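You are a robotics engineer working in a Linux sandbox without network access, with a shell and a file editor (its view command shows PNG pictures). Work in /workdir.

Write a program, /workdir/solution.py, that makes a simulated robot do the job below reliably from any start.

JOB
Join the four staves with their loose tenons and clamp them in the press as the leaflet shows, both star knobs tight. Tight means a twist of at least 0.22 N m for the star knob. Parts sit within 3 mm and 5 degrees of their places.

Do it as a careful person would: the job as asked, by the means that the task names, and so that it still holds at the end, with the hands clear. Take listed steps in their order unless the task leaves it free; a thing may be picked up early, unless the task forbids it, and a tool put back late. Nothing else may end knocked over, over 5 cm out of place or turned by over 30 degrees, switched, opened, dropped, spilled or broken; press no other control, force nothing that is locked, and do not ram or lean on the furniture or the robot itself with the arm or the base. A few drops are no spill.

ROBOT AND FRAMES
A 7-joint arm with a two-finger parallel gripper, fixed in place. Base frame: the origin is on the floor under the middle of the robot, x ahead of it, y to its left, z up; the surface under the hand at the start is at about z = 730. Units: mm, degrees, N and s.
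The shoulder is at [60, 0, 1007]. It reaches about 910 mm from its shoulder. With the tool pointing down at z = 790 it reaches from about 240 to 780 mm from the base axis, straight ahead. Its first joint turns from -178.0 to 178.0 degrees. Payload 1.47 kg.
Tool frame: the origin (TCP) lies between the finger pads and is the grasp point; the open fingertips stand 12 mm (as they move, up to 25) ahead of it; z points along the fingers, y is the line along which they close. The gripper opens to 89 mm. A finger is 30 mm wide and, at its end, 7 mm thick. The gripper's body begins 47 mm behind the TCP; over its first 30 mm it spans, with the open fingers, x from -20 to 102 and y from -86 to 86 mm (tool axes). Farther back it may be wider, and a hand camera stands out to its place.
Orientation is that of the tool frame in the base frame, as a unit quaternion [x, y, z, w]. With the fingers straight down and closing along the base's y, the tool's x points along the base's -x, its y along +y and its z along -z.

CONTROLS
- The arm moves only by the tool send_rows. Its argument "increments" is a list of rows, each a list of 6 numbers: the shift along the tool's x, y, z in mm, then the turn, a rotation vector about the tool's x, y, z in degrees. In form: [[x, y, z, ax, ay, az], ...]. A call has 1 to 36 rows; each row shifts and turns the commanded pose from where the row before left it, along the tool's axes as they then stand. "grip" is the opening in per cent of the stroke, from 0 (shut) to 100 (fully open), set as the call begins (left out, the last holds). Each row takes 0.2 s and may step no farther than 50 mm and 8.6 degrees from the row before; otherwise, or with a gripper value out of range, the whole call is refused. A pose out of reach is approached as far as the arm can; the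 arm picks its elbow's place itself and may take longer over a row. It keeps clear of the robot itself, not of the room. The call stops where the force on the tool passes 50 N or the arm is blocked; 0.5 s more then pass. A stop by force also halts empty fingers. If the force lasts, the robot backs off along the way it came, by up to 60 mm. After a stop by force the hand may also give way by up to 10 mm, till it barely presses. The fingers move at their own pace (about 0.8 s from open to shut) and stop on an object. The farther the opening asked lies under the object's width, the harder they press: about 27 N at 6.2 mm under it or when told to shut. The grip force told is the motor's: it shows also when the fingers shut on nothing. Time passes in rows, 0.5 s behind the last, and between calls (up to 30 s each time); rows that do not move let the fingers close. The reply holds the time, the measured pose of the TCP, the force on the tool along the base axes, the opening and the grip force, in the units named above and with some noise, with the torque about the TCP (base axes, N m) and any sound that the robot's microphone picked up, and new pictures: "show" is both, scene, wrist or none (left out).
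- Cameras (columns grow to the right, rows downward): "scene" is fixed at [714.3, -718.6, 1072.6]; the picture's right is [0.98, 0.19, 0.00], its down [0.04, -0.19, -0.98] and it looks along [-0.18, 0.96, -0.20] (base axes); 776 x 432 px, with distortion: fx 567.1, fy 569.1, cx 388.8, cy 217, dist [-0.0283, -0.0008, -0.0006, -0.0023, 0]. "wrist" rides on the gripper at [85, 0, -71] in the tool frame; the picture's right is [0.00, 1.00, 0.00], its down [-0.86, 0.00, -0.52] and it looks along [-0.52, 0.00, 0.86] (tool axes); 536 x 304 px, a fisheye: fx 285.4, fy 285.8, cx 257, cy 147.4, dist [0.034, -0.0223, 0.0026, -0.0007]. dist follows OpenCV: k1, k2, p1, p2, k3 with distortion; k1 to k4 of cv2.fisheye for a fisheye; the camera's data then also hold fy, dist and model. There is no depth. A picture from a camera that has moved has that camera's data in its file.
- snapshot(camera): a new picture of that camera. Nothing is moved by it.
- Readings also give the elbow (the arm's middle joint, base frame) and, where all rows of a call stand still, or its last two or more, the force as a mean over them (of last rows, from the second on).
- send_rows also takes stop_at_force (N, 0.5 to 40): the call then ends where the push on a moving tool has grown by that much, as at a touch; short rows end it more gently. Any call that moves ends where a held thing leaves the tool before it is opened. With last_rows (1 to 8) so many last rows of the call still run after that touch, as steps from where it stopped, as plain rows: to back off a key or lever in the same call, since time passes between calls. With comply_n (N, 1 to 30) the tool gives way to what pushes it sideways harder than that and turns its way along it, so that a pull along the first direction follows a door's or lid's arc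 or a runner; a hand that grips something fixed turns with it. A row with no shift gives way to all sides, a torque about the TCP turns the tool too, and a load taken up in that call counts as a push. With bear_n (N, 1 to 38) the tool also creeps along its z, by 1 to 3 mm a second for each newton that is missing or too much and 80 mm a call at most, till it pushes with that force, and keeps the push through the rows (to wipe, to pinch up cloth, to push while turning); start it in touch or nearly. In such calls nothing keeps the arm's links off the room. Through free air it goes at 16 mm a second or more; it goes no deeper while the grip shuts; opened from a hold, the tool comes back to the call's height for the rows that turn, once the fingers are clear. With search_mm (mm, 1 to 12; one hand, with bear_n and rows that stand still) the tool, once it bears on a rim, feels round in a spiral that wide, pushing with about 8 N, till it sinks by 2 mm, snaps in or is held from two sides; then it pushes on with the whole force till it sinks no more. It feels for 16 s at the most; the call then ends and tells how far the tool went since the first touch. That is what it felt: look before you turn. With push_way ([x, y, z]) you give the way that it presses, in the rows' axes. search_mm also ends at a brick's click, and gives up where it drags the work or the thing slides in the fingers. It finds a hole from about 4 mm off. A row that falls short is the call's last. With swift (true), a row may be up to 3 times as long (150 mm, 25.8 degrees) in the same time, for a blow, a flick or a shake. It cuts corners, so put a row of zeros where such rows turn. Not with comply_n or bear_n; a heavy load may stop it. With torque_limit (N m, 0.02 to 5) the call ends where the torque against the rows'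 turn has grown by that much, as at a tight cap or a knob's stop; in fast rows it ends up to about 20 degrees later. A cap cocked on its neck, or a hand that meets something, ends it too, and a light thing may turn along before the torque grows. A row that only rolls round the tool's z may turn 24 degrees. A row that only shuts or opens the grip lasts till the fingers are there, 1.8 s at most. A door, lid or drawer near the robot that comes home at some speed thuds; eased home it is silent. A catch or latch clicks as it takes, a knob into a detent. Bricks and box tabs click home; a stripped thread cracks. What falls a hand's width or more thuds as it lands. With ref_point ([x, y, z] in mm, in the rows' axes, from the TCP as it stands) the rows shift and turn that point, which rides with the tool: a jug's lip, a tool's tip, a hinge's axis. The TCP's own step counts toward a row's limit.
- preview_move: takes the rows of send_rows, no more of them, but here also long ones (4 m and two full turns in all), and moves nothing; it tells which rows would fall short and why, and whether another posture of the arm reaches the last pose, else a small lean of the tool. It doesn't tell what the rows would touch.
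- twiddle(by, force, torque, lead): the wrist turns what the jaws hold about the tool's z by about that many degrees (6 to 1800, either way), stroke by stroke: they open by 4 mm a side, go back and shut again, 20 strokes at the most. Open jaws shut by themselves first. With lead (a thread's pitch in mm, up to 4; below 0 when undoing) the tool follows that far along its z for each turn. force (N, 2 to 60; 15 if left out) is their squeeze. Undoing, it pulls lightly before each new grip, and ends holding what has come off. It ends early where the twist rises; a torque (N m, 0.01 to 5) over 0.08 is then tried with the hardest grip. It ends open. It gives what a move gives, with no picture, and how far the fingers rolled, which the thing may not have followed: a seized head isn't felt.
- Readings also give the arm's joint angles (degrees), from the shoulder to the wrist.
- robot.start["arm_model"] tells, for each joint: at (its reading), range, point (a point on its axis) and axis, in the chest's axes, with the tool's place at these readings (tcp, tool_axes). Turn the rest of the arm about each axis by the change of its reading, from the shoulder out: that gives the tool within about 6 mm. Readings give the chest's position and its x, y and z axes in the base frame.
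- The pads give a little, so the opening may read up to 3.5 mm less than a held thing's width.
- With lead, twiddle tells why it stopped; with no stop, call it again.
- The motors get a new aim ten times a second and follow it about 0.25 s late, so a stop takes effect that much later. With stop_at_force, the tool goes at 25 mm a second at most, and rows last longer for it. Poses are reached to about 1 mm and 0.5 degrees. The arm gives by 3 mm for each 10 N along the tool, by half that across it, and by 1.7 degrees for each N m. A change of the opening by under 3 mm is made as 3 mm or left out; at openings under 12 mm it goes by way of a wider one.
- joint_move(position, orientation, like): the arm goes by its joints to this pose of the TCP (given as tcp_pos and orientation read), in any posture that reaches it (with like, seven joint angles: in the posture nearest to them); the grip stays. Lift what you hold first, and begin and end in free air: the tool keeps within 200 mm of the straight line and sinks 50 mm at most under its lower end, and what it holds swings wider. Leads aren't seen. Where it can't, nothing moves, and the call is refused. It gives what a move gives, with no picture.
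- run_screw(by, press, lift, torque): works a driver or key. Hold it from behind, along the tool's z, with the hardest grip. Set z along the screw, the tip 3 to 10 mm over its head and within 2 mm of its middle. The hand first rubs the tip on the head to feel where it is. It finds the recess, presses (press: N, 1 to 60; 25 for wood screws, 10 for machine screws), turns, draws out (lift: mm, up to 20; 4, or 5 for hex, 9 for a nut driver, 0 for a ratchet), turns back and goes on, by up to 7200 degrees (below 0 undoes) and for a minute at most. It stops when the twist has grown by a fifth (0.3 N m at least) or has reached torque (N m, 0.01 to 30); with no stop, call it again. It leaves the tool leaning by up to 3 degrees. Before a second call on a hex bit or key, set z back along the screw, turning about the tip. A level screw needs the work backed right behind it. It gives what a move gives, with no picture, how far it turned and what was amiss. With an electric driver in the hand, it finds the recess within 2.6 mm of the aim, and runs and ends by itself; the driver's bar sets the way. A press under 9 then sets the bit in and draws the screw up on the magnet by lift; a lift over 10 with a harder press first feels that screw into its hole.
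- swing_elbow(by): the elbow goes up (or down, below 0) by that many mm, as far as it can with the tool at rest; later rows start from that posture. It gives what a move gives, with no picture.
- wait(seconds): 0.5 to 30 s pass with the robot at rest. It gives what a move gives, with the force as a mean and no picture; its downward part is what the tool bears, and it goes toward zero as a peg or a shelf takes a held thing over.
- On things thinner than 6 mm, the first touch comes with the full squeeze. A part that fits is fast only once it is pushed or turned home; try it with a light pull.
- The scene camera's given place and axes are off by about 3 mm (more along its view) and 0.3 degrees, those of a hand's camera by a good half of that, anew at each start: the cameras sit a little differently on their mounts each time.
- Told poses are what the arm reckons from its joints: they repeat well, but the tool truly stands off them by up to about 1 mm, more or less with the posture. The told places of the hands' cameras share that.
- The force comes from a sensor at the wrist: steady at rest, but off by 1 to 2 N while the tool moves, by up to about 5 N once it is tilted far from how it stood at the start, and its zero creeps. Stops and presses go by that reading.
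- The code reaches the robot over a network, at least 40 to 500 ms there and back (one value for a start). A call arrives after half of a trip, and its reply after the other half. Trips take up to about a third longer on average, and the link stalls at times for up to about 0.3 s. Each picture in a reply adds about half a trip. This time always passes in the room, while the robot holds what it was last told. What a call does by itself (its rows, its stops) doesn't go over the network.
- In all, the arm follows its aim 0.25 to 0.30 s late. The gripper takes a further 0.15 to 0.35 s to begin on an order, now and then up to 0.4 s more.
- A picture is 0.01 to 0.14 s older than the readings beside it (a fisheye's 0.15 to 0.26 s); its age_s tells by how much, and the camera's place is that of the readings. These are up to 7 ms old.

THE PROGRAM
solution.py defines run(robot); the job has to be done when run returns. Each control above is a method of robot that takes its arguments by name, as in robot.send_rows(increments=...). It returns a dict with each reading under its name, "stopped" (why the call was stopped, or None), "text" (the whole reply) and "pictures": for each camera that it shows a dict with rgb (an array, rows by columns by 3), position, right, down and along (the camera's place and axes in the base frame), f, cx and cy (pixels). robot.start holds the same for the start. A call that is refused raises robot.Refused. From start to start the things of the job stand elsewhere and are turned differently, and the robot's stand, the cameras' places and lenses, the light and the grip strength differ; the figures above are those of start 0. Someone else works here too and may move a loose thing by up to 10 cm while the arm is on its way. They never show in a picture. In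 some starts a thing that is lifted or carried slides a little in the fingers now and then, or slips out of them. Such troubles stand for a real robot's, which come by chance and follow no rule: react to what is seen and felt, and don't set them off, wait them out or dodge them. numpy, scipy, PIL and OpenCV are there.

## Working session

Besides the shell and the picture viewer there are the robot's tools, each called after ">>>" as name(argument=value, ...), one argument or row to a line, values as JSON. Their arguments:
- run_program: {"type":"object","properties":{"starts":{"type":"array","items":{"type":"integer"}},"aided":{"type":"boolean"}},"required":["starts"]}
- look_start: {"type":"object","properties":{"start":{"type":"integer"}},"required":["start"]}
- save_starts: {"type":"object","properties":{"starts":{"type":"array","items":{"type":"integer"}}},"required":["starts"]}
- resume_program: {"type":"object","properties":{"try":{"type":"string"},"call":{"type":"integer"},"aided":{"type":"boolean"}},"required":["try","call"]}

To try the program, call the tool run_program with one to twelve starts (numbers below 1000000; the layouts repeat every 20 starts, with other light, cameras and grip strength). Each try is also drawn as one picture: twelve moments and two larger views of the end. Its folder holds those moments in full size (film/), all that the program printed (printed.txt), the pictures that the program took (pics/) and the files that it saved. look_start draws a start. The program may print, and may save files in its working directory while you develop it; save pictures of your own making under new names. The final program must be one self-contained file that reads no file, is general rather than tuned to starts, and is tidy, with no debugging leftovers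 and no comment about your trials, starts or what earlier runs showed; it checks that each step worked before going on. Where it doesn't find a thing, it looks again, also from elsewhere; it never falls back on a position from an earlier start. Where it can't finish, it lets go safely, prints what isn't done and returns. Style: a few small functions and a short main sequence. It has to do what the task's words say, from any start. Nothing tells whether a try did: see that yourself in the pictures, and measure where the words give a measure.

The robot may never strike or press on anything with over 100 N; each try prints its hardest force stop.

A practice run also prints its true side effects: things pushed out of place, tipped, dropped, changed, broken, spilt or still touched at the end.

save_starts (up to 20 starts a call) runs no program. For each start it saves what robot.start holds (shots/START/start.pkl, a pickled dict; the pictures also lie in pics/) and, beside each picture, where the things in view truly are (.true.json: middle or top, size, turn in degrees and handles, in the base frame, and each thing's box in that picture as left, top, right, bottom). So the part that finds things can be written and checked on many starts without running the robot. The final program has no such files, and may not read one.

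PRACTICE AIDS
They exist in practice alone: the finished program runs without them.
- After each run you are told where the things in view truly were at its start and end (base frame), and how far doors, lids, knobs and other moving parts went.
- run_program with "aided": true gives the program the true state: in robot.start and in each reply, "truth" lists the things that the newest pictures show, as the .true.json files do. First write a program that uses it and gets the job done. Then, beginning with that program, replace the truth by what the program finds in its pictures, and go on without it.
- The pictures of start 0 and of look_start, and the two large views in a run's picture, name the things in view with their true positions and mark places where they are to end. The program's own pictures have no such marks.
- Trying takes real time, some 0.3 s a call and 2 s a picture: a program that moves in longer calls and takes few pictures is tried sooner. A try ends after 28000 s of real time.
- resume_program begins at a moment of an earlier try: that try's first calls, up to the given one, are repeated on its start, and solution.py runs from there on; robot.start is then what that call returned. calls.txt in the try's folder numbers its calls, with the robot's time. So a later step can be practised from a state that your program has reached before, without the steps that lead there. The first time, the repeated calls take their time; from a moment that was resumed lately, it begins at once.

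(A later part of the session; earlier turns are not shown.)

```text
jm [404.6, 289.1, 1079.6] err [-0.1 -0.2 -0.4] [ 0.01  0.09 -0.12] F [-1.0, 1.7, -0.3] M [-0.25, -0.16, 0.01] op 88.8 0.0 t 7.9 
   J [33.1, -4.8, -0.9, 104.6, 15.0, 82.6, -99.9] [  32.3   -4.8    0.   104.6   15.    82.6 -100. ]
jm [482.7, 154.9, 1080.0] err [-0.2  1.   0. ] [-0.01  0.14  0.14] F [-1.0, 1.4, -0.5] M [-0.19, -0.14, -0.02] op 88.8 0.1 t 10.1 
   J [13.3, -4.7, -0.9, 104.4, 14.9, 82.7, -100.0] [  12.3   -4.8    0.   104.6   15.    82.6 -100. ]
jm [509.5, 0.6, 1080.3] err [-0.5  0.6  0.3] [ 0.36  0.1  -0.15] F [-0.9, 0.6, -0.4] M [-0.08, -0.13, -0.03] op 88.8 0.0 t 11.5 
   J [-7.9, -4.8, 0.1, 104.5, 15.2, 82.7, -99.9] [  -7.7   -4.8    0.   104.6   15.    82.6 -100. ]
jm [482.3, -153.4, 1080.3] err [-0.6  0.5  0.3] [ 0.12  0.09 -0.2 ] F [-0.9, 0.6, -0.1] M [-0.09, -0.13, -0.05] op 88.8 0.1 t 13.0 
   J [-17.1, -4.9, -10.1, 104.6, 14.2, 82.5, -99.0] [ -27.8   -4.8    0.   104.6   15.    82.6 -100. ]
jm [404.5, -289.3, 1079.8] err [-0.2 -0.  -0.2] [ 0.11 -0.05  0.14] F [-0.2, 0.3, 0.0] M [-0.05, -0.03, -0.01] op 88.8 0.0 t 15.4 
   J [-46.5, -4.7, -1.2, 104.4, 14.9, 82.7, -100.0] [ -47.8   -4.8    0.   104.6   15.    82.6 -100. ]
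jm [285.2, -389.4, 1079.8] err [ 0.2  0.3 -0.2] [0.22 0.06 0.2 ] F [-0.3, -0.5, 0.2] M [0.07, -0.03, 0.03] op 88.8 0.0 t 16.7 
   J [-65.5, -4.6, -2.1, 104.4, 14.8, 82.8, -99.9] [ -67.8   -4.8    0.   104.6   15.    82.6 -100. ]

start 103: the program ran to its end; ended at 17 s after 19 calls; force stops 0; side effects: none; picture: runs/012_start103/film.png
truly, at the start (base frame, mm): walnut stave middle [456.0, 529.0, 761.0], turned 90.0 degrees; loose tenon middle [516.0, -55.0, 760.0], turned -90.0 degrees; loose tenon middle [516.0, -105.0, 760.0], turned -90.0 degrees; maple stave middle [480.0, 387.0, 757.0], turned 1.0 degrees; loose tenon middle [516.0, -155.0, 760.0], turned -90.0 degrees; loose tenon middle [564.0, -55.0, 760.0], turned -90.0 degrees; cherry stave middle [560.0, 531.0, 758.0], turned 101.0 degrees; loose tenon middle [564.0, -105.0, 760.0], turned -90.0 degrees; loose tenon middle [564.0, -155.0, 760.0], turned -90.0 degrees; beech stave middle [304.0, 488.0, 759.0], turned 88.0 degrees; clamp bar middle [350.0, 190.0, 751.0], turned -90.0 degrees; nylon spacer middle [277.0, -3.0, 735.0], turned -45.0 degrees; nylon spacer middle [788.0, -37.0, 735.0], turned -16.0 degrees; star knob middle [445.0, -20.0, 752.0], turned 3.0 degrees; star knob middle [277.0, 89.0, 744.0], turned -140.0 degrees
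truly, at the end (base frame, mm): walnut stave middle [456.0, 529.0, 761.0], turned 90.0 degrees; loose tenon middle [516.0, -55.0, 760.0], turned -90.0 degrees; loose tenon middle [516.0, -105.0, 760.0], turned -90.0 degrees; maple stave middle [480.0, 387.0, 757.0], turned 1.0 degrees; loose tenon middle [516.0, -155.0, 760.0], turned -90.0 degrees; loose tenon middle [564.0, -55.0, 760.0], turned -90.0 degrees; cherry stave middle [560.0, 531.0, 758.0], turned 101.0 degrees; loose tenon middle [564.0, -105.0, 760.0], turned -90.0 degrees; loose tenon middle [564.0, -155.0, 760.0], turned -90.0 degrees; beech stave middle [304.0, 488.0, 759.0], turned 88.0 degrees; clamp bar middle [350.0, 190.0, 751.0], turned -90.0 degrees; nylon spacer middle [277.0, -3.0, 735.0], turned -45.0 degrees; nylon spacer middle [788.0, -37.0, 735.0], turned -16.0 degrees; star knob middle [445.0, -20.0, 752.0], turned 3.0 degrees; star knob middle [277.0, 89.0, 744.0], turned -140.0 degrees
go [213.6, 457.4, 1069.6] err [ 0.2  0.  -0.4] [0. 0. 0.] F [-0.2, 0.0, -0.3] M [0.0, -0.03, 0.0] op 88.8 0.0 t 0.8 
jm [-16.5, 443.2, 1080.3] err [1.6 0.  0.3] [ 0.15  0.   -0.07] F [-0.1, -0.1, -0.2] M [0.01, 0.0, 0.0] op 88.8 0.0 t 2.9 
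   J [88.1, -4.9, 3.8, 104.6, 15.3, 82.6, -100.4] [  92.2   -4.8    0.   104.5   15.    82.6 -100. ]
jm [137.3, 442.6, 1080.3] err [-0.8 -0.6  0.3] [0.1  0.1  0.15] F [-0.2, 0.1, -0.3] M [0.0, -0.01, 0.01] op 88.8 0.0 t 5.0 
   J [76.8, -4.9, -4.3, 104.6, 14.8, 82.5, -99.9] [  72.2   -4.8    0.   104.5   15.    82.6 -100. ]
jm [284.5, 388.9, 1080.1] err [-0.5 -0.8  0.1] [0.2  0.17 0.07] F [0.0, -0.1, -0.1] M [0.02, -0.02, 0.0] op 88.8 0.1 t 6.4 
   J [54.0, -5.0, -1.7, 104.8, 15.1, 82.5, -100.1] [  52.2   -4.8    0.   104.5   15.    82.6 -100. ]
jm [404.4, 288.5, 1080.6] err [-0.3 -0.8  0.6] [ 0.16  0.15 -0.13] F [0.3, -0.3, 0.0] M [0.04, 0.03, 0.0] op 88.8 0.1 t 7.8 
   J [31.7, -4.9, 0.3, 104.7, 15.3, 82.6, -100.0] [  32.2   -4.7    0.   104.5   15.    82.6 -100. ]
jm [483.2, 154.6, 1080.5] err [0.3 0.7 0.5] [ 0.08  0.1  -0.03] F [0.0, 0.0, -0.1] M [0.02, 0.0, 0.01] op 88.8 0.1 t 10.0 
   J [21.9, -4.7, -9.2, 104.4, 14.4, 82.5, -99.4] [  12.2   -4.7    0.   104.5   15.    82.6 -100. ]
jm [509.7, 0.3, 1080.0] err [-0.3  0.3  0. ] [0.19 0.04 0.33] F [-0.1, 0.0, -0.1] M [0.0, -0.01, 0.0] op 88.8 0.0 t 11.6 
   J [-0.8, -4.8, -6.7, 104.5, 14.6, 82.6, -99.9] [  -7.8   -4.7    0.   104.5   15.    82.6 -100. ]
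jm [482.4, -153.5, 1080.0] err [-0.5  0.4  0. ] [ 0.12  0.07 -0.04] F [0.1, 0.2, -0.1] M [-0.03, 0.0, 0.0] op 88.8 0.1 t 13.2 
   J [-27.5, -4.8, -0.3, 104.6, 15.1, 82.6, -99.9] [ -27.8   -4.7    0.   104.5   15.    82.6 -100. ]
jm [404.4, -288.5, 1079.8] err [-0.3  0.8 -0.2] [ 0.07  0.08 -0.01] F [-0.3, -0.3, -0.2] M [0.03, -0.05, 0.01] op 88.8 0.1 t 14.6 
   J [-45.4, -4.8, -2.2, 104.6, 14.8, 82.6, -99.8] [ -47.7   -4.7    0.   104.5   15.    82.6 -100. ]
jm [285.7, -388.5, 1080.4] err [0.7 1.2 0.4] [-0.03  0.11  0.18] F [0.1, -0.1, -0.1] M [0.01, 0.01, 0.02] op 88.8 0.1 t 16.7 
   J [-65.4, -4.9, -2.1, 104.6, 14.8, 82.5, -99.8] [ -67.7   -4.7    0.   104.5   15.    82.6 -100. ]

start 104: the program ran to its end; ended at 21 s after 19 calls; force stops 0; side effects: none; picture: runs/012_start104/film.png
truly, at the start (base frame, mm): walnut stave middle [279.0, 555.0, 761.0], turned -45.0 degrees; loose tenon middle [687.0, 185.0, 760.0], turned -45.0 degrees; loose tenon middle [722.0, 149.0, 760.0], turned -45.0 degrees; maple stave middle [130.0, 447.0, 757.0], turned 121.0 degrees; loose tenon middle [757.0, 114.0, 760.0], turned -45.0 degrees; loose tenon middle [721.0, 218.0, 760.0], turned -45.0 degrees; cherry stave middle [332.0, 608.0, 758.0], turned -45.0 degrees; loose tenon middle [756.0, 183.0, 760.0], turned -45.0 degrees; loose tenon middle [791.0, 148.0, 760.0], turned -45.0 degrees; beech stave middle [197.0, 531.0, 759.0], turned -31.0 degrees; clamp bar middle [396.0, 240.0, 751.0], turned -45.0 degrees; nylon spacer middle [542.0, 49.0, 745.0], turned 35.0 degrees; nylon spacer middle [721.0, -18.0, 745.0], turned -66.0 degrees; star knob middle [734.0, 49.0, 752.0], turned 7.0 degrees; star knob middle [402.0, 136.0, 742.0], turned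 -157.0 degrees; striped board parts board middle [470.0, 315.0, 735.0], turned -45.0 degrees
truly, at the end (base frame, mm): walnut stave middle [279.0, 555.0, 761.0], turned -45.0 degrees; loose tenon middle [687.0, 185.0, 760.0], turned -45.0 degrees; loose tenon middle [722.0, 149.0, 760.0], turned -45.0 degrees; maple stave middle [130.0, 447.0, 757.0], turned 121.0 degrees; loose tenon middle [757.0, 114.0, 760.0], turned -45.0 degrees; cherry stave middle [332.0, 608.0, 758.0], turned -45.0 degrees; loose tenon middle [756.0, 183.0, 760.0], turned -45.0 degrees; loose tenon middle [791.0, 148.0, 760.0], turned -45.0 degrees; beech stave middle [197.0, 531.0, 759.0], turned -31.0 degrees; clamp bar middle [396.0, 240.0, 751.0], turned -45.0 degrees; nylon spacer middle [542.0, 49.0, 745.0], turned 35.0 degrees; nylon spacer middle [721.0, -18.0, 745.0], turned -66.0 degrees; star knob middle [734.0, 49.0, 752.0], turned 7.0 degrees; star knob middle [402.0, 136.0, 742.0], turned -157.0 degrees
go [366.9, 137.2, 1093.9] err [0. 0. 0.] [0. 0. 0.] F [0.0, -0.1, 0.0] M [0.02, -0.01, 0.0] op 88.8 0.0 t 0.9 
jm [-16.0, 443.2, 1079.8] err [ 2.1  0.  -0.2] [ 0.05 -0.12 -0.05] F [0.0, -0.1, -0.1] M [0.01, 0.01, -0.01] op 88.8 0.1 t 3.4 
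   J [88.6, -4.8, 3.2, 104.5, 15.2, 82.7, -100.4] [  92.2   -4.8    0.   104.5   15.    82.6 -100. ]
jm [135.9, 443.0, 1079.8] err [-2.2 -0.2 -0.2] [ 0.08 -0.01  0.04] F [0.1, 0.0, -0.1] M [0.01, 0.02, 0.0] op 88.8 0.0 t 6.0 
   J [77.4, -4.9, -4.6, 104.7, 14.6, 82.3, -99.5] [  72.2   -4.8    0.   104.5   15.    82.6 -100. ]
jm [284.6, 389.6, 1080.3] err [-0.4 -0.1  0.3] [ 0.06 -0.03  0.29] F [0.1, 0.2, -0.2] M [-0.01, 0.02, 0.01] op 88.8 0.1 t 8.7 
   J [51.0, -4.9, 1.2, 104.6, 15.1, 82.6, -100.3] [  52.2   -4.8    0.   104.5   15.    82.6 -100. ]
jm [404.8, 288.6, 1080.3] err [ 0.1 -0.7  0.3] [-0.03 -0.02 -0.03] F [0.1, 0.1, 0.0] M [-0.03, 0.01, 0.01] op 88.8 0.1 t 10.4 
   J [40.6, -4.8, -8.0, 104.6, 14.4, 82.5, -99.5] [  32.2   -4.8    0.   104.5   15.    82.6 -100. ]
jm [482.9, 153.9, 1080.3] err [ 0.  -0.   0.3] [ 0.17  0.03 -0.04] F [0.1, 0.0, -0.3] M [0.01, 0.02, 0.01] op 88.8 0.1 t 12.3 
   J [20.5, -4.8, -7.9, 104.5, 14.5, 82.5, -99.6] [  12.2   -4.8    0.   104.5   15.    82.6 -100. ]
jm [509.1, -0.3, 1080.0] err [-0.9 -0.3  0. ] [0.19 0.06 0.17] F [0.0, -0.2, -0.1] M [0.02, 0.0, 0.0] op 88.8 0.1 t 14.2 
   J [-5.6, -4.9, -2.2, 104.7, 15.0, 82.6, -100.1] [  -7.8   -4.8    0.   104.5   15.    82.6 -100. ]
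jm [483.1, -153.2, 1080.1] err [0.2 0.7 0.1] [ 0.08 -0.08 -0.13] F [0.1, 0.1, 0.0] M [-0.01, 0.02, 0.0] op 88.8 0.0 t 16.7 
   J [-26.0, -4.8, -1.6, 104.5, 15.0, 82.6, -99.8] [ -27.8   -4.8    0.   104.5   15.    82.6 -100. ]
jm [404.7, -289.0, 1080.2] err [-0.   0.3  0.2] [ 0.26 -0.1   0.14] F [-0.3, -0.3, 0.0] M [0.03, -0.03, 0.01] op 88.8 0.1 t 18.4 
   J [-47.1, -4.7, -0.6, 104.4, 15.1, 82.8, -100.2] [ -47.8   -4.8    0.   104.5   15.    82.6 -100. ]
jm [284.9, -389.2, 1080.0] err [-0.1  0.5  0. ] [0.09 0.16 0.06] F [0.0, 0.0, 0.3] M [-0.01, 0.01, 0.0] op 88.8 0.0 t 20.3 
   J [-65.0, -4.8, -2.5, 104.5, 14.6, 82.6, -99.7] [ -67.8   -4.8    0.   104.5   15.    82.6 -100. ]

start 105: the program ran to its end; ended at 19 s after 19 calls; force stops 0; side effects: none; picture: runs/012_start105/film.png
truly, at the start (base frame, mm): walnut stave middle [552.0, 370.0, 761.0], turned 88.0 degrees; loose tenon middle [466.0, -205.0, 760.0], turned -90.0 degrees; loose tenon middle [466.0, -255.0, 760.0], turned -90.0 degrees; maple stave middle [249.0, 371.0, 757.0], turned -83.0 degrees; loose tenon middle [466.0, -305.0, 760.0], turned -90.0 degrees; loose tenon middle [514.0, -205.0, 760.0], turned -90.0 degrees; cherry stave middle [423.0, 408.0, 758.0], turned -78.0 degrees; loose tenon middle [514.0, -255.0, 760.0], turned -90.0 degrees; loose tenon middle [514.0, -305.0, 760.0], turned -90.0 degrees; beech stave middle [365.0, 345.0, 759.0], turned -90.0 degrees; clamp bar middle [293.0, -8.0, 751.0], turned 102.0 degrees; nylon spacer middle [417.0, -279.0, 745.0], turned -161.0 degrees; nylon spacer middle [676.0, -286.0, 735.0], turned -124.0 degrees; star knob middle [322.0, -361.0, 752.0], turned -67.0 degrees; star knob middle [268.0, -219.0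, 752.0], turned 117.0 degrees; striped board leaflet middle [694.0, 263.0, 863.0], turned -89.0 degrees
truly, at the end (base frame, mm): walnut stave middle [552.0, 370.0, 761.0], turned 88.0 degrees; loose tenon middle [466.0, -205.0, 760.0], turned -90.0 degrees; loose tenon middle [466.0, -255.0, 760.0], turned -90.0 degrees; maple stave middle [249.0, 371.0, 757.0], turned -83.0 degrees; loose tenon middle [466.0, -305.0, 760.0], turned -90.0 degrees; loose tenon middle [514.0, -205.0, 760.0], turned -90.0 degrees; cherry stave middle [423.0, 408.0, 758.0], turned -78.0 degrees; loose tenon middle [514.0, -255.0, 760.0], turned -90.0 degrees; loose tenon middle [514.0, -305.0, 760.0], turned -90.0 degrees; beech stave middle [365.0, 345.0, 759.0], turned -90.0 degrees; clamp bar middle [293.0, -8.0, 751.0], turned 102.0 degrees; nylon spacer middle [417.0, -279.0, 745.0], turned -161.0 degrees; nylon spacer middle [676.0, -286.0, 735.0], turned -124.0 degrees; star knob middle [322.0, -361.0, 752.0], turned -67.0 degrees; star knob middle [268.0, -219.0, 752.0], turned 117.0 degrees; tenon block middle [490.0, -255.0, 749.0], turned -90.0 degrees
go [402.2, 283.8, 1069.5] err [-0.5 -0.3 -0.5] [0. 0. 0.] F [0.3, -0.1, -0.1] M [0.02, 0.05, 0.01] op 88.7 0.1 t 0.8 
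jm [-17.7, 443.4, 1080.2] err [0.4 0.2 0.2] [ 0.24 -0.1  -0.31] F [-0.1, -0.4, 0.5] M [0.07, -0.02, -0.01] op 88.7 0.0 t 3.5 
   J [89.3, -5.0, 2.8, 104.7, 15.2, 82.4, -100.1] [  92.2   -4.8    0.   104.5   15.    82.6 -100. ]
jm [137.5, 444.0, 1080.0] err [-0.6  0.8  0. ] [-0.13  0.25  0.06] F [-0.1, -0.5, -0.2] M [0.08, 0.0, -0.01] op 88.7 0.0 t 5.7 
   J [77.9, -4.5, -5.3, 104.2, 14.7, 82.7, -99.7] [  72.2   -4.8    0.   104.5   15.    82.6 -100. ]
jm [284.8, 389.2, 1080.5] err [-0.2 -0.5  0.5] [-0.01  0.22  0.2 ] F [0.0, -0.4, -0.1] M [0.06, 0.0, -0.01] op 88.7 0.1 t 8.1 
   J [52.6, -4.7, -0.4, 104.3, 15.1, 82.9, -100.3] [  52.2   -4.8    0.   104.5   15.    82.6 -100. ]
jm [404.5, 288.6, 1080.4] err [-0.2 -0.7  0.4] [-0.03  0.22  0.15] F [0.4, -0.2, 0.2] M [0.02, 0.05, 0.01] op 88.7 0.0 t 9.7 
   J [31.6, -4.6, 0.5, 104.3, 15.1, 83.0, -100.2] [  32.2   -4.8    0.   104.5   15.    82.6 -100. ]
jm [482.9, 153.5, 1080.2] err [ 0.  -0.4  0.2] [0.09 0.09 0.06] F [0.1, -0.3, 0.2] M [0.03, 0.02, 0.01] op 88.7 0.1 t 11.2 
   J [21.7, -4.8, -9.0, 104.5, 14.3, 82.4, -99.6] [  12.2   -4.8    0.   104.5   15.    82.6 -100. ]
jm [509.6, -0.3, 1079.9] err [-0.4 -0.3 -0.1] [-0.05 -0.02  0.16] F [0.1, 0.1, -0.2] M [-0.02, 0.02, 0.01] op 88.7 0.1 t 12.8 
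   J [-8.1, -4.8, 0.3, 104.6, 15.0, 82.6, -100.2] [  -7.8   -4.8    0.   104.5   15.    82.6 -100. ]
jm [483.2, -152.2, 1080.2] err [0.3 1.7 0.2] [-0.02 -0.18  0.18] F [0.2, 0.2, -0.1] M [-0.03, 0.03, 0.0] op 88.7 0.0 t 15.1 
   J [-17.0, -5.1, -10.0, 104.8, 14.1, 82.2, -99.3] [ -27.8   -4.8    0.   104.5   15.    82.6 -100. ]
jm [405.8, -287.7, 1080.6] err [1.1 1.6 0.6] [ 0.06 -0.18 -0.03] F [0.5, 0.7, -0.1] M [-0.08, 0.06, 0.01] op 88.7 0.0 t 16.7 
   J [-47.5, -4.9, -0.1, 104.6, 15.1, 82.5, -99.9] [ -47.7   -4.8    0.   104.5   15.    82.6 -100. ]
jm [284.7, -388.5, 1080.5] err [-0.3  1.2  0.5] [-0.03 -0.25  0.04] F [0.1, 0.6, -0.2] M [-0.08, 0.01, -0.02] op 88.7 0.0 t 18.3 
   J [-55.9, -5.1, -11.3, 104.8, 14.2, 82.3, -99.4] [ -67.7   -4.8    0.   104.5   15.    82.6 -100. ]

start 106: the program ran to its end; ended at 19 s after 19 calls; force stops 0; side effects: none; picture: runs/012_start106/film.png
truly, at the start (base frame, mm): walnut stave middle [490.0, 245.0, 761.0], turned -90.0 degrees; loose tenon middle [516.0, -305.0, 760.0], turned -90.0 degrees; loose tenon middle [516.0, -355.0, 760.0], turned -90.0 degrees; maple stave middle [308.0, 259.0, 757.0], turned 103.0 degrees; loose tenon middle [516.0, -405.0, 760.0], turned -90.0 degrees; loose tenon middle [564.0, -305.0, 760.0], turned -90.0 degrees; cherry stave middle [555.0, 301.0, 758.0], turned 84.0 degrees; loose tenon middle [564.0, -355.0, 760.0], turned -90.0 degrees; loose tenon middle [564.0, -405.0, 760.0], turned -90.0 degrees; beech stave middle [415.0, 245.0, 759.0], turned -90.0 degrees; clamp bar middle [350.0, -60.0, 751.0], turned -90.0 degrees; nylon spacer middle [275.0, -159.0, 735.0], turned -102.0 degrees; nylon spacer middle [708.0, -344.0, 735.0], turned 31.0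 degrees; star knob middle [395.0, -263.0, 752.0], turned -179.0 degrees; star knob middle [428.0, -348.0, 752.0], turned -55.0 degrees
truly, at the end (base frame, mm): walnut stave middle [490.0, 245.0, 761.0], turned -90.0 degrees; loose tenon middle [516.0, -305.0, 760.0], turned -90.0 degrees; loose tenon middle [516.0, -355.0, 760.0], turned -90.0 degrees; maple stave middle [308.0, 259.0, 757.0], turned 103.0 degrees; loose tenon middle [516.0, -405.0, 760.0], turned -90.0 degrees; loose tenon middle [564.0, -305.0, 760.0], turned -90.0 degrees; cherry stave middle [555.0, 301.0, 758.0], turned 84.0 degrees; loose tenon middle [564.0, -355.0, 760.0], turned -90.0 degrees; loose tenon middle [564.0, -405.0, 760.0], turned -90.0 degrees; beech stave middle [415.0, 245.0, 759.0], turned -90.0 degrees; clamp bar middle [350.0, -60.0, 751.0], turned -90.0 degrees; nylon spacer middle [275.0, -159.0, 735.0], turned -102.0 degrees; nylon spacer middle [708.0, -344.0, 735.0], turned 31.0 degrees; star knob middle [395.0, -263.0, 752.0], turned -179.0 degrees; star knob middle [428.0, -348.0, 752.0], turned -55.0 degrees; tenon block middle [540.0, -355.0, 749.0], turned -90.0 degrees
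go [284.9, 334.3, 1077.6] err [ 0.1 -0.1  0. ] [0. 0. 0.] F [0.0, 0.1, -0.1] M [0.0, 0.0, 0.0] op 89.0 0.1 t 0.9 
jm [-20.2, 443.6, 1080.2] err [-2.1  0.4  0.2] [-0.27 -0.37 -0.01] F [0.0, -0.3, 0.1] M [0.05, 0.01, -0.02] op 89.0 0.0 t 2.6 
   J [89.5, -4.5, 2.9, 104.1, 14.9, 82.9, -99.6] [  92.2   -4.7    0.   104.5   15.    82.6 -100. ]
jm [138.2, 443.2, 1080.1] err [0.1 0.  0.1] [ 0.05 -0.13 -0.07] F [0.1, 0.0, 0.1] M [0.0, 0.0, 0.0] op 89.0 0.1 t 4.3 
   J [77.9, -4.8, -5.3, 104.5, 14.5, 82.5, -99.5] [  72.2   -4.7    0.   104.5   15.    82.6 -100. ]
jm [284.0, 390.2, 1080.4] err [-1.   0.5  0.4] [ 0.04 -0.03  0.18] F [0.0, 0.1, 0.2] M [-0.01, 0.01, 0.0] op 89.0 0.1 t 7.0 
   J [53.5, -4.8, -1.1, 104.4, 14.9, 82.7, -100.0] [  52.2   -4.7    0.   104.5   15.    82.6 -100. ]
jm [404.8, 289.4, 1080.5] err [0.1 0.1 0.5] [ 0.02  0.09 -0.02] F [0.4, 0.0, 0.4] M [-0.01, 0.04, 0.01] op 89.0 0.0 t 8.7 
   J [31.4, -4.7, 0.8, 104.4, 15.1, 82.7, -100.1] [  32.3   -4.7    0.   104.5   15.    82.6 -100. ]
jm [482.9, 153.4, 1080.6] err [ 0.  -0.5  0.6] [-0.    0.03 -0.29] F [0.3, -0.2, 0.5] M [0.0, 0.05, 0.02] op 89.0 0.1 t 10.4 
   J [21.3, -4.8, -8.7, 104.5, 14.3, 82.5, -99.2] [  12.3   -4.7    0.   104.5   15.    82.6 -100. ]
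jm [508.8, 0.0, 1080.0] err [-1.2  0.   0. ] [ 0.19 -0.06 -0.17] F [0.6, 0.0, 0.4] M [-0.01, 0.09, 0.03] op 89.0 0.1 t 12.2 
   J [-7.5, -5.0, -0.4, 104.8, 15.1, 82.6, -100.0] [  -7.7   -4.8    0.   104.5   15.    82.6 -100. ]
jm [483.3, -153.0, 1080.3] err [0.4 0.9 0.3] [-0.15  0.    0.2 ] F [0.2, 0.1, 0.3] M [-0.02, 0.03, 0.01] op 89.0 0.0 t 14.8 
   J [-24.8, -4.8, -2.6, 104.4, 14.7, 82.6, -99.8] [ -27.7   -4.8    0.   104.5   15.    82.6 -100. ]
jm [404.4, -288.2, 1080.2] err [-0.3  1.1  0.2] [ 0.11 -0.05  0.14] F [0.0, 0.0, 0.3] M [-0.02, 0.01, 0.0] op 89.0 0.1 t 16.5 
   J [-45.5, -4.9, -2.2, 104.6, 14.9, 82.7, -100.1] [ -47.7   -4.8    0.   104.5   15.    82.6 -100. ]
jm [284.8, -389.3, 1080.3] err [-0.2  0.4  0.3] [ 0.08 -0.22  0.06] F [-0.5, -0.4, 0.6] M [0.04, -0.06, -0.02] op 89.0 0.1 t 18.2 
   J [-65.6, -4.8, -2.2, 104.5, 15.0, 82.7, -100.0] [ -67.7   -4.8    0.   104.5   15.    82.6 -100. ]

start 107: the program ran to its end; ended at 17 s after 19 calls; force stops 0; side effects: none; picture: runs/012_start107/film.png
truly, at the start (base frame, mm): walnut stave middle [256.0, 236.0, 761.0], turned 91.0 degrees; loose tenon middle [466.0, -105.0, 760.0], turned -90.0 degrees; loose tenon middle [466.0, -155.0, 760.0], turned -90.0 degrees; maple stave middle [308.0, 456.0, 757.0], turned 97.0 degrees; loose tenon middle [466.0, -205.0, 760.0], turned -90.0 degrees; loose tenon middle [514.0, -105.0, 760.0], turned -90.0 degrees; cherry stave middle [533.0, 451.0, 758.0], turned -94.0 degrees; loose tenon middle [514.0, -155.0, 760.0], turned -90.0 degrees; loose tenon middle [514.0, -205.0, 760.0], turned -90.0 degrees; beech stave middle [401.0, 520.0, 759.0], turned 116.0 degrees; clamp bar middle [315.0, 86.0, 751.0], turned 95.0 degrees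; nylon spacer middle [404.0, -130.0, 745.0], turned 116.0 degrees; nylon spacer middle [687.0, 15.0, 735.0], turned 111.0 degrees; star knob middle [333.0, -217.0, 752.0], turned 39.0 degrees; star knob middle [226.0, -85.0, 744.0], turned 89.0 degrees; panel press middle [455.0, 140.0, 854.0], turned -90.0 degrees
truly, at the end (base frame, mm): walnut stave middle [256.0, 236.0, 761.0], turned 91.0 degrees; loose tenon middle [466.0, -105.0, 760.0], turned -90.0 degrees; loose tenon middle [466.0, -155.0, 760.0], turned -90.0 degrees; maple stave middle [308.0, 456.0, 757.0], turned 97.0 degrees; loose tenon middle [466.0, -205.0, 760.0], turned -90.0 degrees; loose tenon middle [514.0, -105.0, 760.0], turned -90.0 degrees; cherry stave middle [533.0, 451.0, 758.0], turned -94.0 degrees; loose tenon middle [514.0, -155.0, 760.0], turned -90.0 degrees; loose tenon middle [514.0, -205.0, 760.0], turned -90.0 degrees; beech stave middle [401.0, 520.0, 759.0], turned 116.0 degrees; clamp bar middle [315.0, 86.0, 751.0], turned 95.0 degrees; nylon spacer middle [404.0, -130.0, 745.0], turned 116.0 degrees; nylon spacer middle [687.0, 15.0, 735.0], turned 111.0 degrees; star knob middle [333.0, -217.0, 752.0], turned 39.0 degrees; star knob middle [226.0, -85.0, 744.0], turned 89.0 degrees
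go [447.7, 291.4, 1070.0] err [-0.1 -0.2  0. ] [0. 0. 0.] F [-0.2, 0.2, -0.3] M [-0.04, -0.02, 0.0] op 88.8 0.0 t 0.8 
jm [-18.9, 442.9, 1079.7] err [-0.8 -0.3 -0.3] [-0.08 -0.01 -0.04] F [0.0, 0.0, 0.4] M [-0.01, 0.02, -0.01] op 88.8 0.0 t 2.6 
   J [83.7, -4.8, 8.2, 104.5, 15.6, 82.8, -100.4] [  92.2   -4.7    0.   104.5   15.    82.6 -100. ]
jm [137.1, 443.9, 1080.0] err [-1.   0.7  0. ] [-0.11  0.12  0.3 ] F [0.0, 0.4, 0.3] M [-0.07, 0.02, 0.01] op 88.8 0.1 t 4.7 
   J [72.5, -4.6, -0.1, 104.3, 15.0, 82.8, -100.0] [  72.2   -4.7    0.   104.5   15.    82.6 -100. ]
jm [284.5, 389.8, 1079.7] err [-0.5  0.1 -0.3] [-0.13  0.26  0.11] F [0.7, -0.3, 0.0] M [0.02, 0.12, 0.01] op 88.8 0.0 t 6.0 
   J [50.0, -4.7, 2.1, 104.4, 15.3, 82.8, -100.1] [  52.2   -4.7    0.   104.5   15.    82.6 -100. ]
jm [404.4, 290.4, 1079.8] err [-0.3  1.1 -0.2] [0.08 0.17 0.14] F [-0.2, 0.1, 0.1] M [-0.02, 0.0, 0.01] op 88.8 0.1 t 8.0 
   J [39.8, -4.6, -7.1, 104.4, 14.6, 82.6, -99.6] [  32.2   -4.7    0.   104.5   15.    82.6 -100. ]
jm [482.7, 154.6, 1079.9] err [-0.2  0.7 -0.1] [ 0.01  0.   -0.04] F [-0.1, 0.0, 0.1] M [-0.02, -0.01, 0.02] op 88.8 0.0 t 9.4 
   J [12.7, -4.8, -0.3, 104.5, 14.9, 82.6, -99.9] [  12.3   -4.8    0.   104.5   15.    82.6 -100. ]
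jm [509.9, 1.3, 1080.2] err [-0.1  1.3  0.2] [-0.22  0.01 -0.08] F [-0.2, 0.1, 0.2] M [-0.02, -0.03, 0.02] op 88.8 0.1 t 11.4 
   J [-7.7, -4.9, 0.2, 104.6, 14.8, 82.5, -99.7] [  -7.7   -4.8    0.   104.5   15.    82.6 -100. ]
jm [482.2, -154.1, 1079.7] err [-0.7 -0.2 -0.3] [ 0.06 -0.23 -0.15] F [0.3, -0.1, -0.4] M [0.02, 0.03, 0.04] op 88.8 0.1 t 12.7 
   J [-17.0, -5.1, -10.3, 104.9, 14.2, 82.1, -99.3] [ -27.8   -4.8    0.   104.5   15.    82.6 -100. ]
jm [404.9, -289.1, 1080.2] err [0.2 0.2 0.2] [-0.05  0.    0.23] F [0.1, 0.0, 0.0] M [0.01, -0.01, 0.03] op 88.8 0.1 t 14.9 
   J [-45.3, -4.8, -2.3, 104.5, 14.8, 82.5, -100.1] [ -47.8   -4.8    0.   104.5   15.    82.6 -100. ]
jm [285.7, -389.8, 1080.4] err [ 0.7 -0.1  0.4] [-0.08 -0.01 -0.09] F [0.1, -0.1, -0.2] M [0.03, -0.02, 0.02] op 88.8 0.1 t 17.0 
   J [-63.8, -4.8, -3.6, 104.5, 14.6, 82.4, -99.5] [ -67.8   -4.8    0.   104.5   15.    82.6 -100. ]

start 108: the program ran to its end; ended at 23 s after 19 calls; force stops 0; side effects: none; picture: runs/012_start108/film.png
truly, at the start (base frame, mm): walnut stave middle [244.0, 520.0, 761.0], turned -45.0 degrees; loose tenon middle [651.0, 149.0, 760.0], turned -45.0 degrees; loose tenon middle [687.0, 114.0, 760.0], turned -45.0 degrees; maple stave middle [138.0, 414.0, 757.0], turned -45.0 degrees; loose tenon middle [722.0, 78.0, 760.0], turned -45.0 degrees; loose tenon middle [685.0, 183.0, 760.0], turned -45.0 degrees; cherry stave middle [224.0, 614.0, 758.0], turned -51.0 degrees; loose tenon middle [721.0, 148.0, 760.0], turned -45.0 degrees; loose tenon middle [756.0, 112.0, 760.0], turned -45.0 degrees; beech stave middle [207.0, 456.0, 759.0], turned -33.0 degrees; clamp bar middle [361.0, 205.0, 751.0], turned -45.0 degrees;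 nylon spacer middle [627.0, 374.0, 735.0], turned 2.0 degrees; nylon spacer middle [665.0, -78.0, 745.0], turned 153.0 degrees; star knob middle [571.0, 122.0, 752.0], turned -106.0 degrees; star knob middle [566.0, 25.0, 752.0], turned 72.0 degrees; striped board leaflet middle [452.0, 670.0, 863.0], turned -46.0 degrees
truly, at the end (base frame, mm): walnut stave middle [244.0, 520.0, 761.0], turned -45.0 degrees; loose tenon middle [651.0, 149.0, 760.0], turned -45.0 degrees; loose tenon middle [687.0, 114.0, 760.0], turned -45.0 degrees; maple stave middle [138.0, 414.0, 757.0], turned -45.0 degrees; loose tenon middle [722.0, 78.0, 760.0], turned -45.0 degrees; loose tenon middle [685.0, 183.0, 760.0], turned -45.0 degrees; cherry stave middle [224.0, 614.0, 758.0], turned -51.0 degrees; loose tenon middle [721.0, 148.0, 760.0], turned -45.0 degrees; loose tenon middle [756.0, 112.0, 760.0], turned -45.0 degrees; beech stave middle [207.0, 456.0, 759.0], turned -33.0 degrees; clamp bar middle [361.0, 205.0, 751.0], turned -45.0 degrees; nylon spacer middle [627.0, 374.0, 735.0], turned 2.0 degrees; nylon spacer middle [665.0, -78.0, 745.0], turned 153.0 degrees; star knob middle [571.0, 122.0, 752.0], turned -106.0 degrees; star knob middle [566.0, 25.0, 752.0], turned 72.0 degrees
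go [177.9, 468.4, 1069.7] err [-0.4 -0.3 -0.3] [0. 0. 0.] F [0.6, -0.4, -0.7] M [0.05, 0.1, -0.01] op 88.8 0.0 t 0.9 
jm [-16.5, 443.7, 1079.9] err [ 1.6  0.5 -0.1] [ 0.19 -0.22  0.05] F [0.4, -0.2, -0.1] M [0.02, 0.06, -0.02] op 88.8 0.0 t 3.2 
   J [80.0, -4.9, 11.5, 104.5, 15.8, 82.7, -101.0] [  92.2   -4.8    0.   104.5   15.    82.6 -100. ]
jm [136.8, 443.0, 1080.1] err [-1.3 -0.2  0.1] [0.09 0.1  0.04] F [0.2, -0.2, -0.1] M [0.02, 0.03, -0.01] op 88.8 0.1 t 5.7 
   J [69.1, -4.8, 3.1, 104.6, 15.3, 82.7, -100.2] [  72.2   -4.8    0.   104.5   15.    82.6 -100. ]
jm [283.9, 390.1, 1080.1] err [-1.1  0.4  0.1] [-0.07  0.    0.2 ] F [-0.1, -0.4, -0.5] M [0.06, 0.01, -0.02] op 88.8 0.0 t 8.4 
   J [58.2, -4.7, -5.6, 104.4, 14.5, 82.6, -99.8] [  52.2   -4.8    0.   104.5   15.    82.6 -100. ]
jm [404.2, 289.7, 1080.3] err [-0.5  0.4  0.3] [0.19 0.12 0.23] F [0.3, -0.6, -0.2] M [0.07, 0.05, -0.01] op 88.8 0.1 t 10.4 
   J [34.2, -4.8, -1.9, 104.4, 15.0, 82.7, -100.0] [  32.2   -4.8    0.   104.5   15.    82.6 -100. ]
jm [482.5, 154.3, 1080.4] err [-0.4  0.4  0.4] [-0.08  0.07 -0.03] F [0.1, 0.1, -0.2] M [-0.02, 0.02, 0.0] op 88.8 0.1 t 13.2 
   J [13.7, -4.7, -1.3, 104.4, 14.8, 82.7, -99.8] [  12.2   -4.8    0.   104.5   15.    82.6 -100. ]
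jm [509.7, 0.6, 1080.5] err [-0.3  0.6  0.5] [-0.13  0.08  0.01] F [0.1, 0.0, 0.0] M [0.0, 0.01, 0.0] op 88.8 0.1 t 15.9 
   J [-5.4, -4.8, -2.2, 104.4, 14.7, 82.7, -99.7] [  -7.8   -4.8    0.   104.5   15.    82.6 -100. ]
jm [482.2, -152.5, 1080.5] err [-0.7  1.4  0.5] [ 0.02  0.04 -0.28] F [0.1, -0.3, -0.2] M [0.04, 0.0, 0.0] op 88.8 0.1 t 17.8 
   J [-26.8, -5.0, -0.8, 104.7, 14.9, 82.6, -99.5] [ -27.8   -4.8    0.   104.5   15.    82.6 -100. ]
jm [406.0, -288.4, 1080.4] err [1.3 0.9 0.4] [-0.05 -0.24  0.1 ] F [0.2, -0.3, -0.2] M [0.05, 0.02, 0.01] op 88.8 0.2 t 20.5 
   J [-45.3, -4.9, -2.2, 104.6, 14.9, 82.4, -99.8] [ -47.8   -4.8    0.   104.5   15.    82.6 -100. ]
jm [285.2, -389.2, 1080.0] err [0.2 0.5 0. ] [-0.06 -0.14  0.05] F [0.1, 0.0, -0.2] M [0.0, 0.01, 0.0] op 88.8 0.2 t 22.4 
   J [-65.9, -4.9, -1.8, 104.6, 15.0, 82.5, -100.0] [ -67.8   -4.8    0.   104.5   15.    82.6 -100. ]

start 109: the program ran to its end; ended at 21 s after 19 calls; force stops 0; side effects: none; picture: runs/012_start109/film.png
truly, at the start (base frame, mm): walnut stave middle [438.0, 576.0, 761.0], turned -43.0 degrees; loose tenon middle [687.0, 185.0, 760.0], turned -45.0 degrees; loose tenon middle [722.0, 149.0, 760.0], turned -45.0 degrees; maple stave middle [173.0, 449.0, 757.0], turned -45.0 degrees; loose tenon middle [757.0, 114.0, 760.0], turned -45.0 degrees; loose tenon middle [721.0, 218.0, 760.0], turned -45.0 degrees; cherry stave middle [325.0, 561.0, 758.0], turned 164.0 degrees; loose tenon middle [756.0, 183.0, 760.0], turned -45.0 degrees; loose tenon middle [791.0, 148.0, 760.0], turned -45.0 degrees; beech stave middle [205.0, 361.0, 759.0], turned 138.0 degrees; clamp bar middle [396.0, 240.0, 751.0], turned -45.0 degrees; nylon spacer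 middle [653.0, 73.0, 745.0], turned -42.0 degrees; nylon spacer middle [659.0, -31.0, 745.0], turned -104.0 degrees; star knob middle [311.0, 249.0, 752.0], turned 126.0 degrees; star knob middle [750.0, 33.0, 752.0], turned 39.0 degrees; striped board parts board middle [470.0, 315.0, 735.0], turned -45.0 degrees
truly, at the end (base frame, mm): walnut stave middle [438.0, 576.0, 761.0], turned -43.0 degrees; loose tenon middle [687.0, 185.0, 760.0], turned -45.0 degrees; loose tenon middle [722.0, 149.0, 760.0], turned -45.0 degrees; maple stave middle [173.0, 449.0, 757.0], turned -45.0 degrees; loose tenon middle [757.0, 114.0, 760.0], turned -45.0 degrees; loose tenon middle [721.0, 218.0, 760.0], turned -45.0 degrees; cherry stave middle [325.0, 561.0, 758.0], turned 164.0 degrees; loose tenon middle [756.0, 183.0, 760.0], turned -45.0 degrees; loose tenon middle [791.0, 148.0, 760.0], turned -45.0 degrees; beech stave middle [205.0, 361.0, 759.0], turned 138.0 degrees; clamp bar middle [396.0, 240.0, 751.0], turned -45.0 degrees; nylon spacer middle [653.0, 73.0, 745.0], turned -42.0 degrees; nylon spacer middle [659.0, -31.0, 745.0], turned -104.0 degrees; star knob middle [311.0, 249.0, 752.0], turned 126.0 degrees; star knob middle [750.0, 33.0, 752.0], turned 39.0 degrees
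go [192.2, 328.1, 1070.1] err [ 0.  -0.1  0.1] [ 0.11 -0.   -0.  ] F [-0.3, 0.3, 0.1] M [-0.03, -0.04, -0.01] op 88.7 0.1 t 1.0 
jm [-19.6, 443.8, 1080.5] err [-1.5  0.6  0.5] [-0.4  -0.27  0.01] F [-0.3, 0.6, 0.0] M [-0.05, -0.02, 0.02] op 88.7 0.1 t 2.5 
   J [88.2, -4.4, 4.1, 103.9, 15.0, 83.1, -99.8] [  92.3   -4.8    0.   104.5   15.    82.6 -100. ]
jm [136.4, 443.2, 1080.1] err [-1.7  0.   0.1] [-0.03 -0.12  0.17] F [0.1, 0.0, 0.0] M [0.0, 0.01, 0.02] op 88.7 0.0 t 5.2 
   J [76.8, -4.8, -4.1, 104.6, 14.6, 82.5, -99.6] [  72.3   -4.8    0.   104.5   15.    82.6 -100. ]
jm [284.3, 389.3, 1080.3] err [-0.7 -0.4  0.3] [-0.05  0.12  0.09] F [0.2, 0.2, -0.1] M [-0.03, 0.03, 0.02] op 88.7 0.0 t 7.1 
   J [50.2, -4.8, 1.9, 104.5, 15.2, 82.7, -100.1] [  52.3   -4.8    0.   104.5   15.    82.6 -100. ]
jm [403.4, 289.2, 1080.0] err [-1.3 -0.1  0. ] [0.03 0.07 0.13] F [0.0, -0.1, 0.1] M [0.0, -0.03, 0.0] op 88.7 0.1 t 9.2 
   J [40.0, -4.9, -7.4, 104.6, 14.4, 82.6, -99.6] [  32.3   -4.8    0.   104.5   15.    82.6 -100. ]
jm [482.9, 153.9, 1080.0] err [ 0. -0.  0.] [-0.01  0.14  0.14] F [0.1, -0.1, 0.4] M [0.01, -0.02, 0.02] op 88.7 0.2 t 12.0 
   J [12.2, -4.7, 0.0, 104.4, 15.0, 82.8, -100.1] [  12.2   -4.8    0.   104.5   15.    82.6 -100. ]
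jm [509.7, -0.1, 1080.0] err [-0.3 -0.1  0. ] [-0.05  0.16  0.02] F [0.4, 0.4, 0.0] M [-0.05, 0.05, 0.02] op 88.7 0.1 t 14.0 
   J [2.5, -4.8, -9.8, 104.4, 14.1, 82.6, -99.2] [  -7.8   -4.8    0.   104.5   15.    82.6 -100. ]
jm [482.6, -154.4, 1079.5] err [-0.3 -0.5 -0.5] [ 0.1  -0.07 -0.22] F [0.1, -0.1, -0.4] M [0.02, 0.01, 0.0] op 88.7 0.0 t 16.1 
   J [-26.3, -4.8, -1.5, 104.7, 15.0, 82.5, -99.9] [ -27.8   -4.8    0.   104.5   15.    82.6 -100. ]
jm [403.4, -290.0, 1079.8] err [-1.3 -0.7 -0.2] [-0.03  0.03 -0.02] F [-0.1, 0.0, 0.0] M [0.01, -0.02, -0.01] op 88.7 0.1 t 18.1 
   J [-46.2, -4.8, -1.6, 104.6, 14.8, 82.6, -100.0] [ -47.8   -4.8    0.   104.5   15.    82.6 -100. ]
jm [286.7, -388.7, 1080.3] err [1.7 1.  0.3] [0.08 0.15 0.16] F [0.0, 0.1, -0.2] M [-0.01, -0.01, 0.0] op 88.7 0.0 t 20.7 
   J [-64.1, -4.8, -3.2, 104.5, 14.6, 82.6, -99.6] [ -67.8   -4.8    0.   104.5   15.    82.6 -100. ]
```

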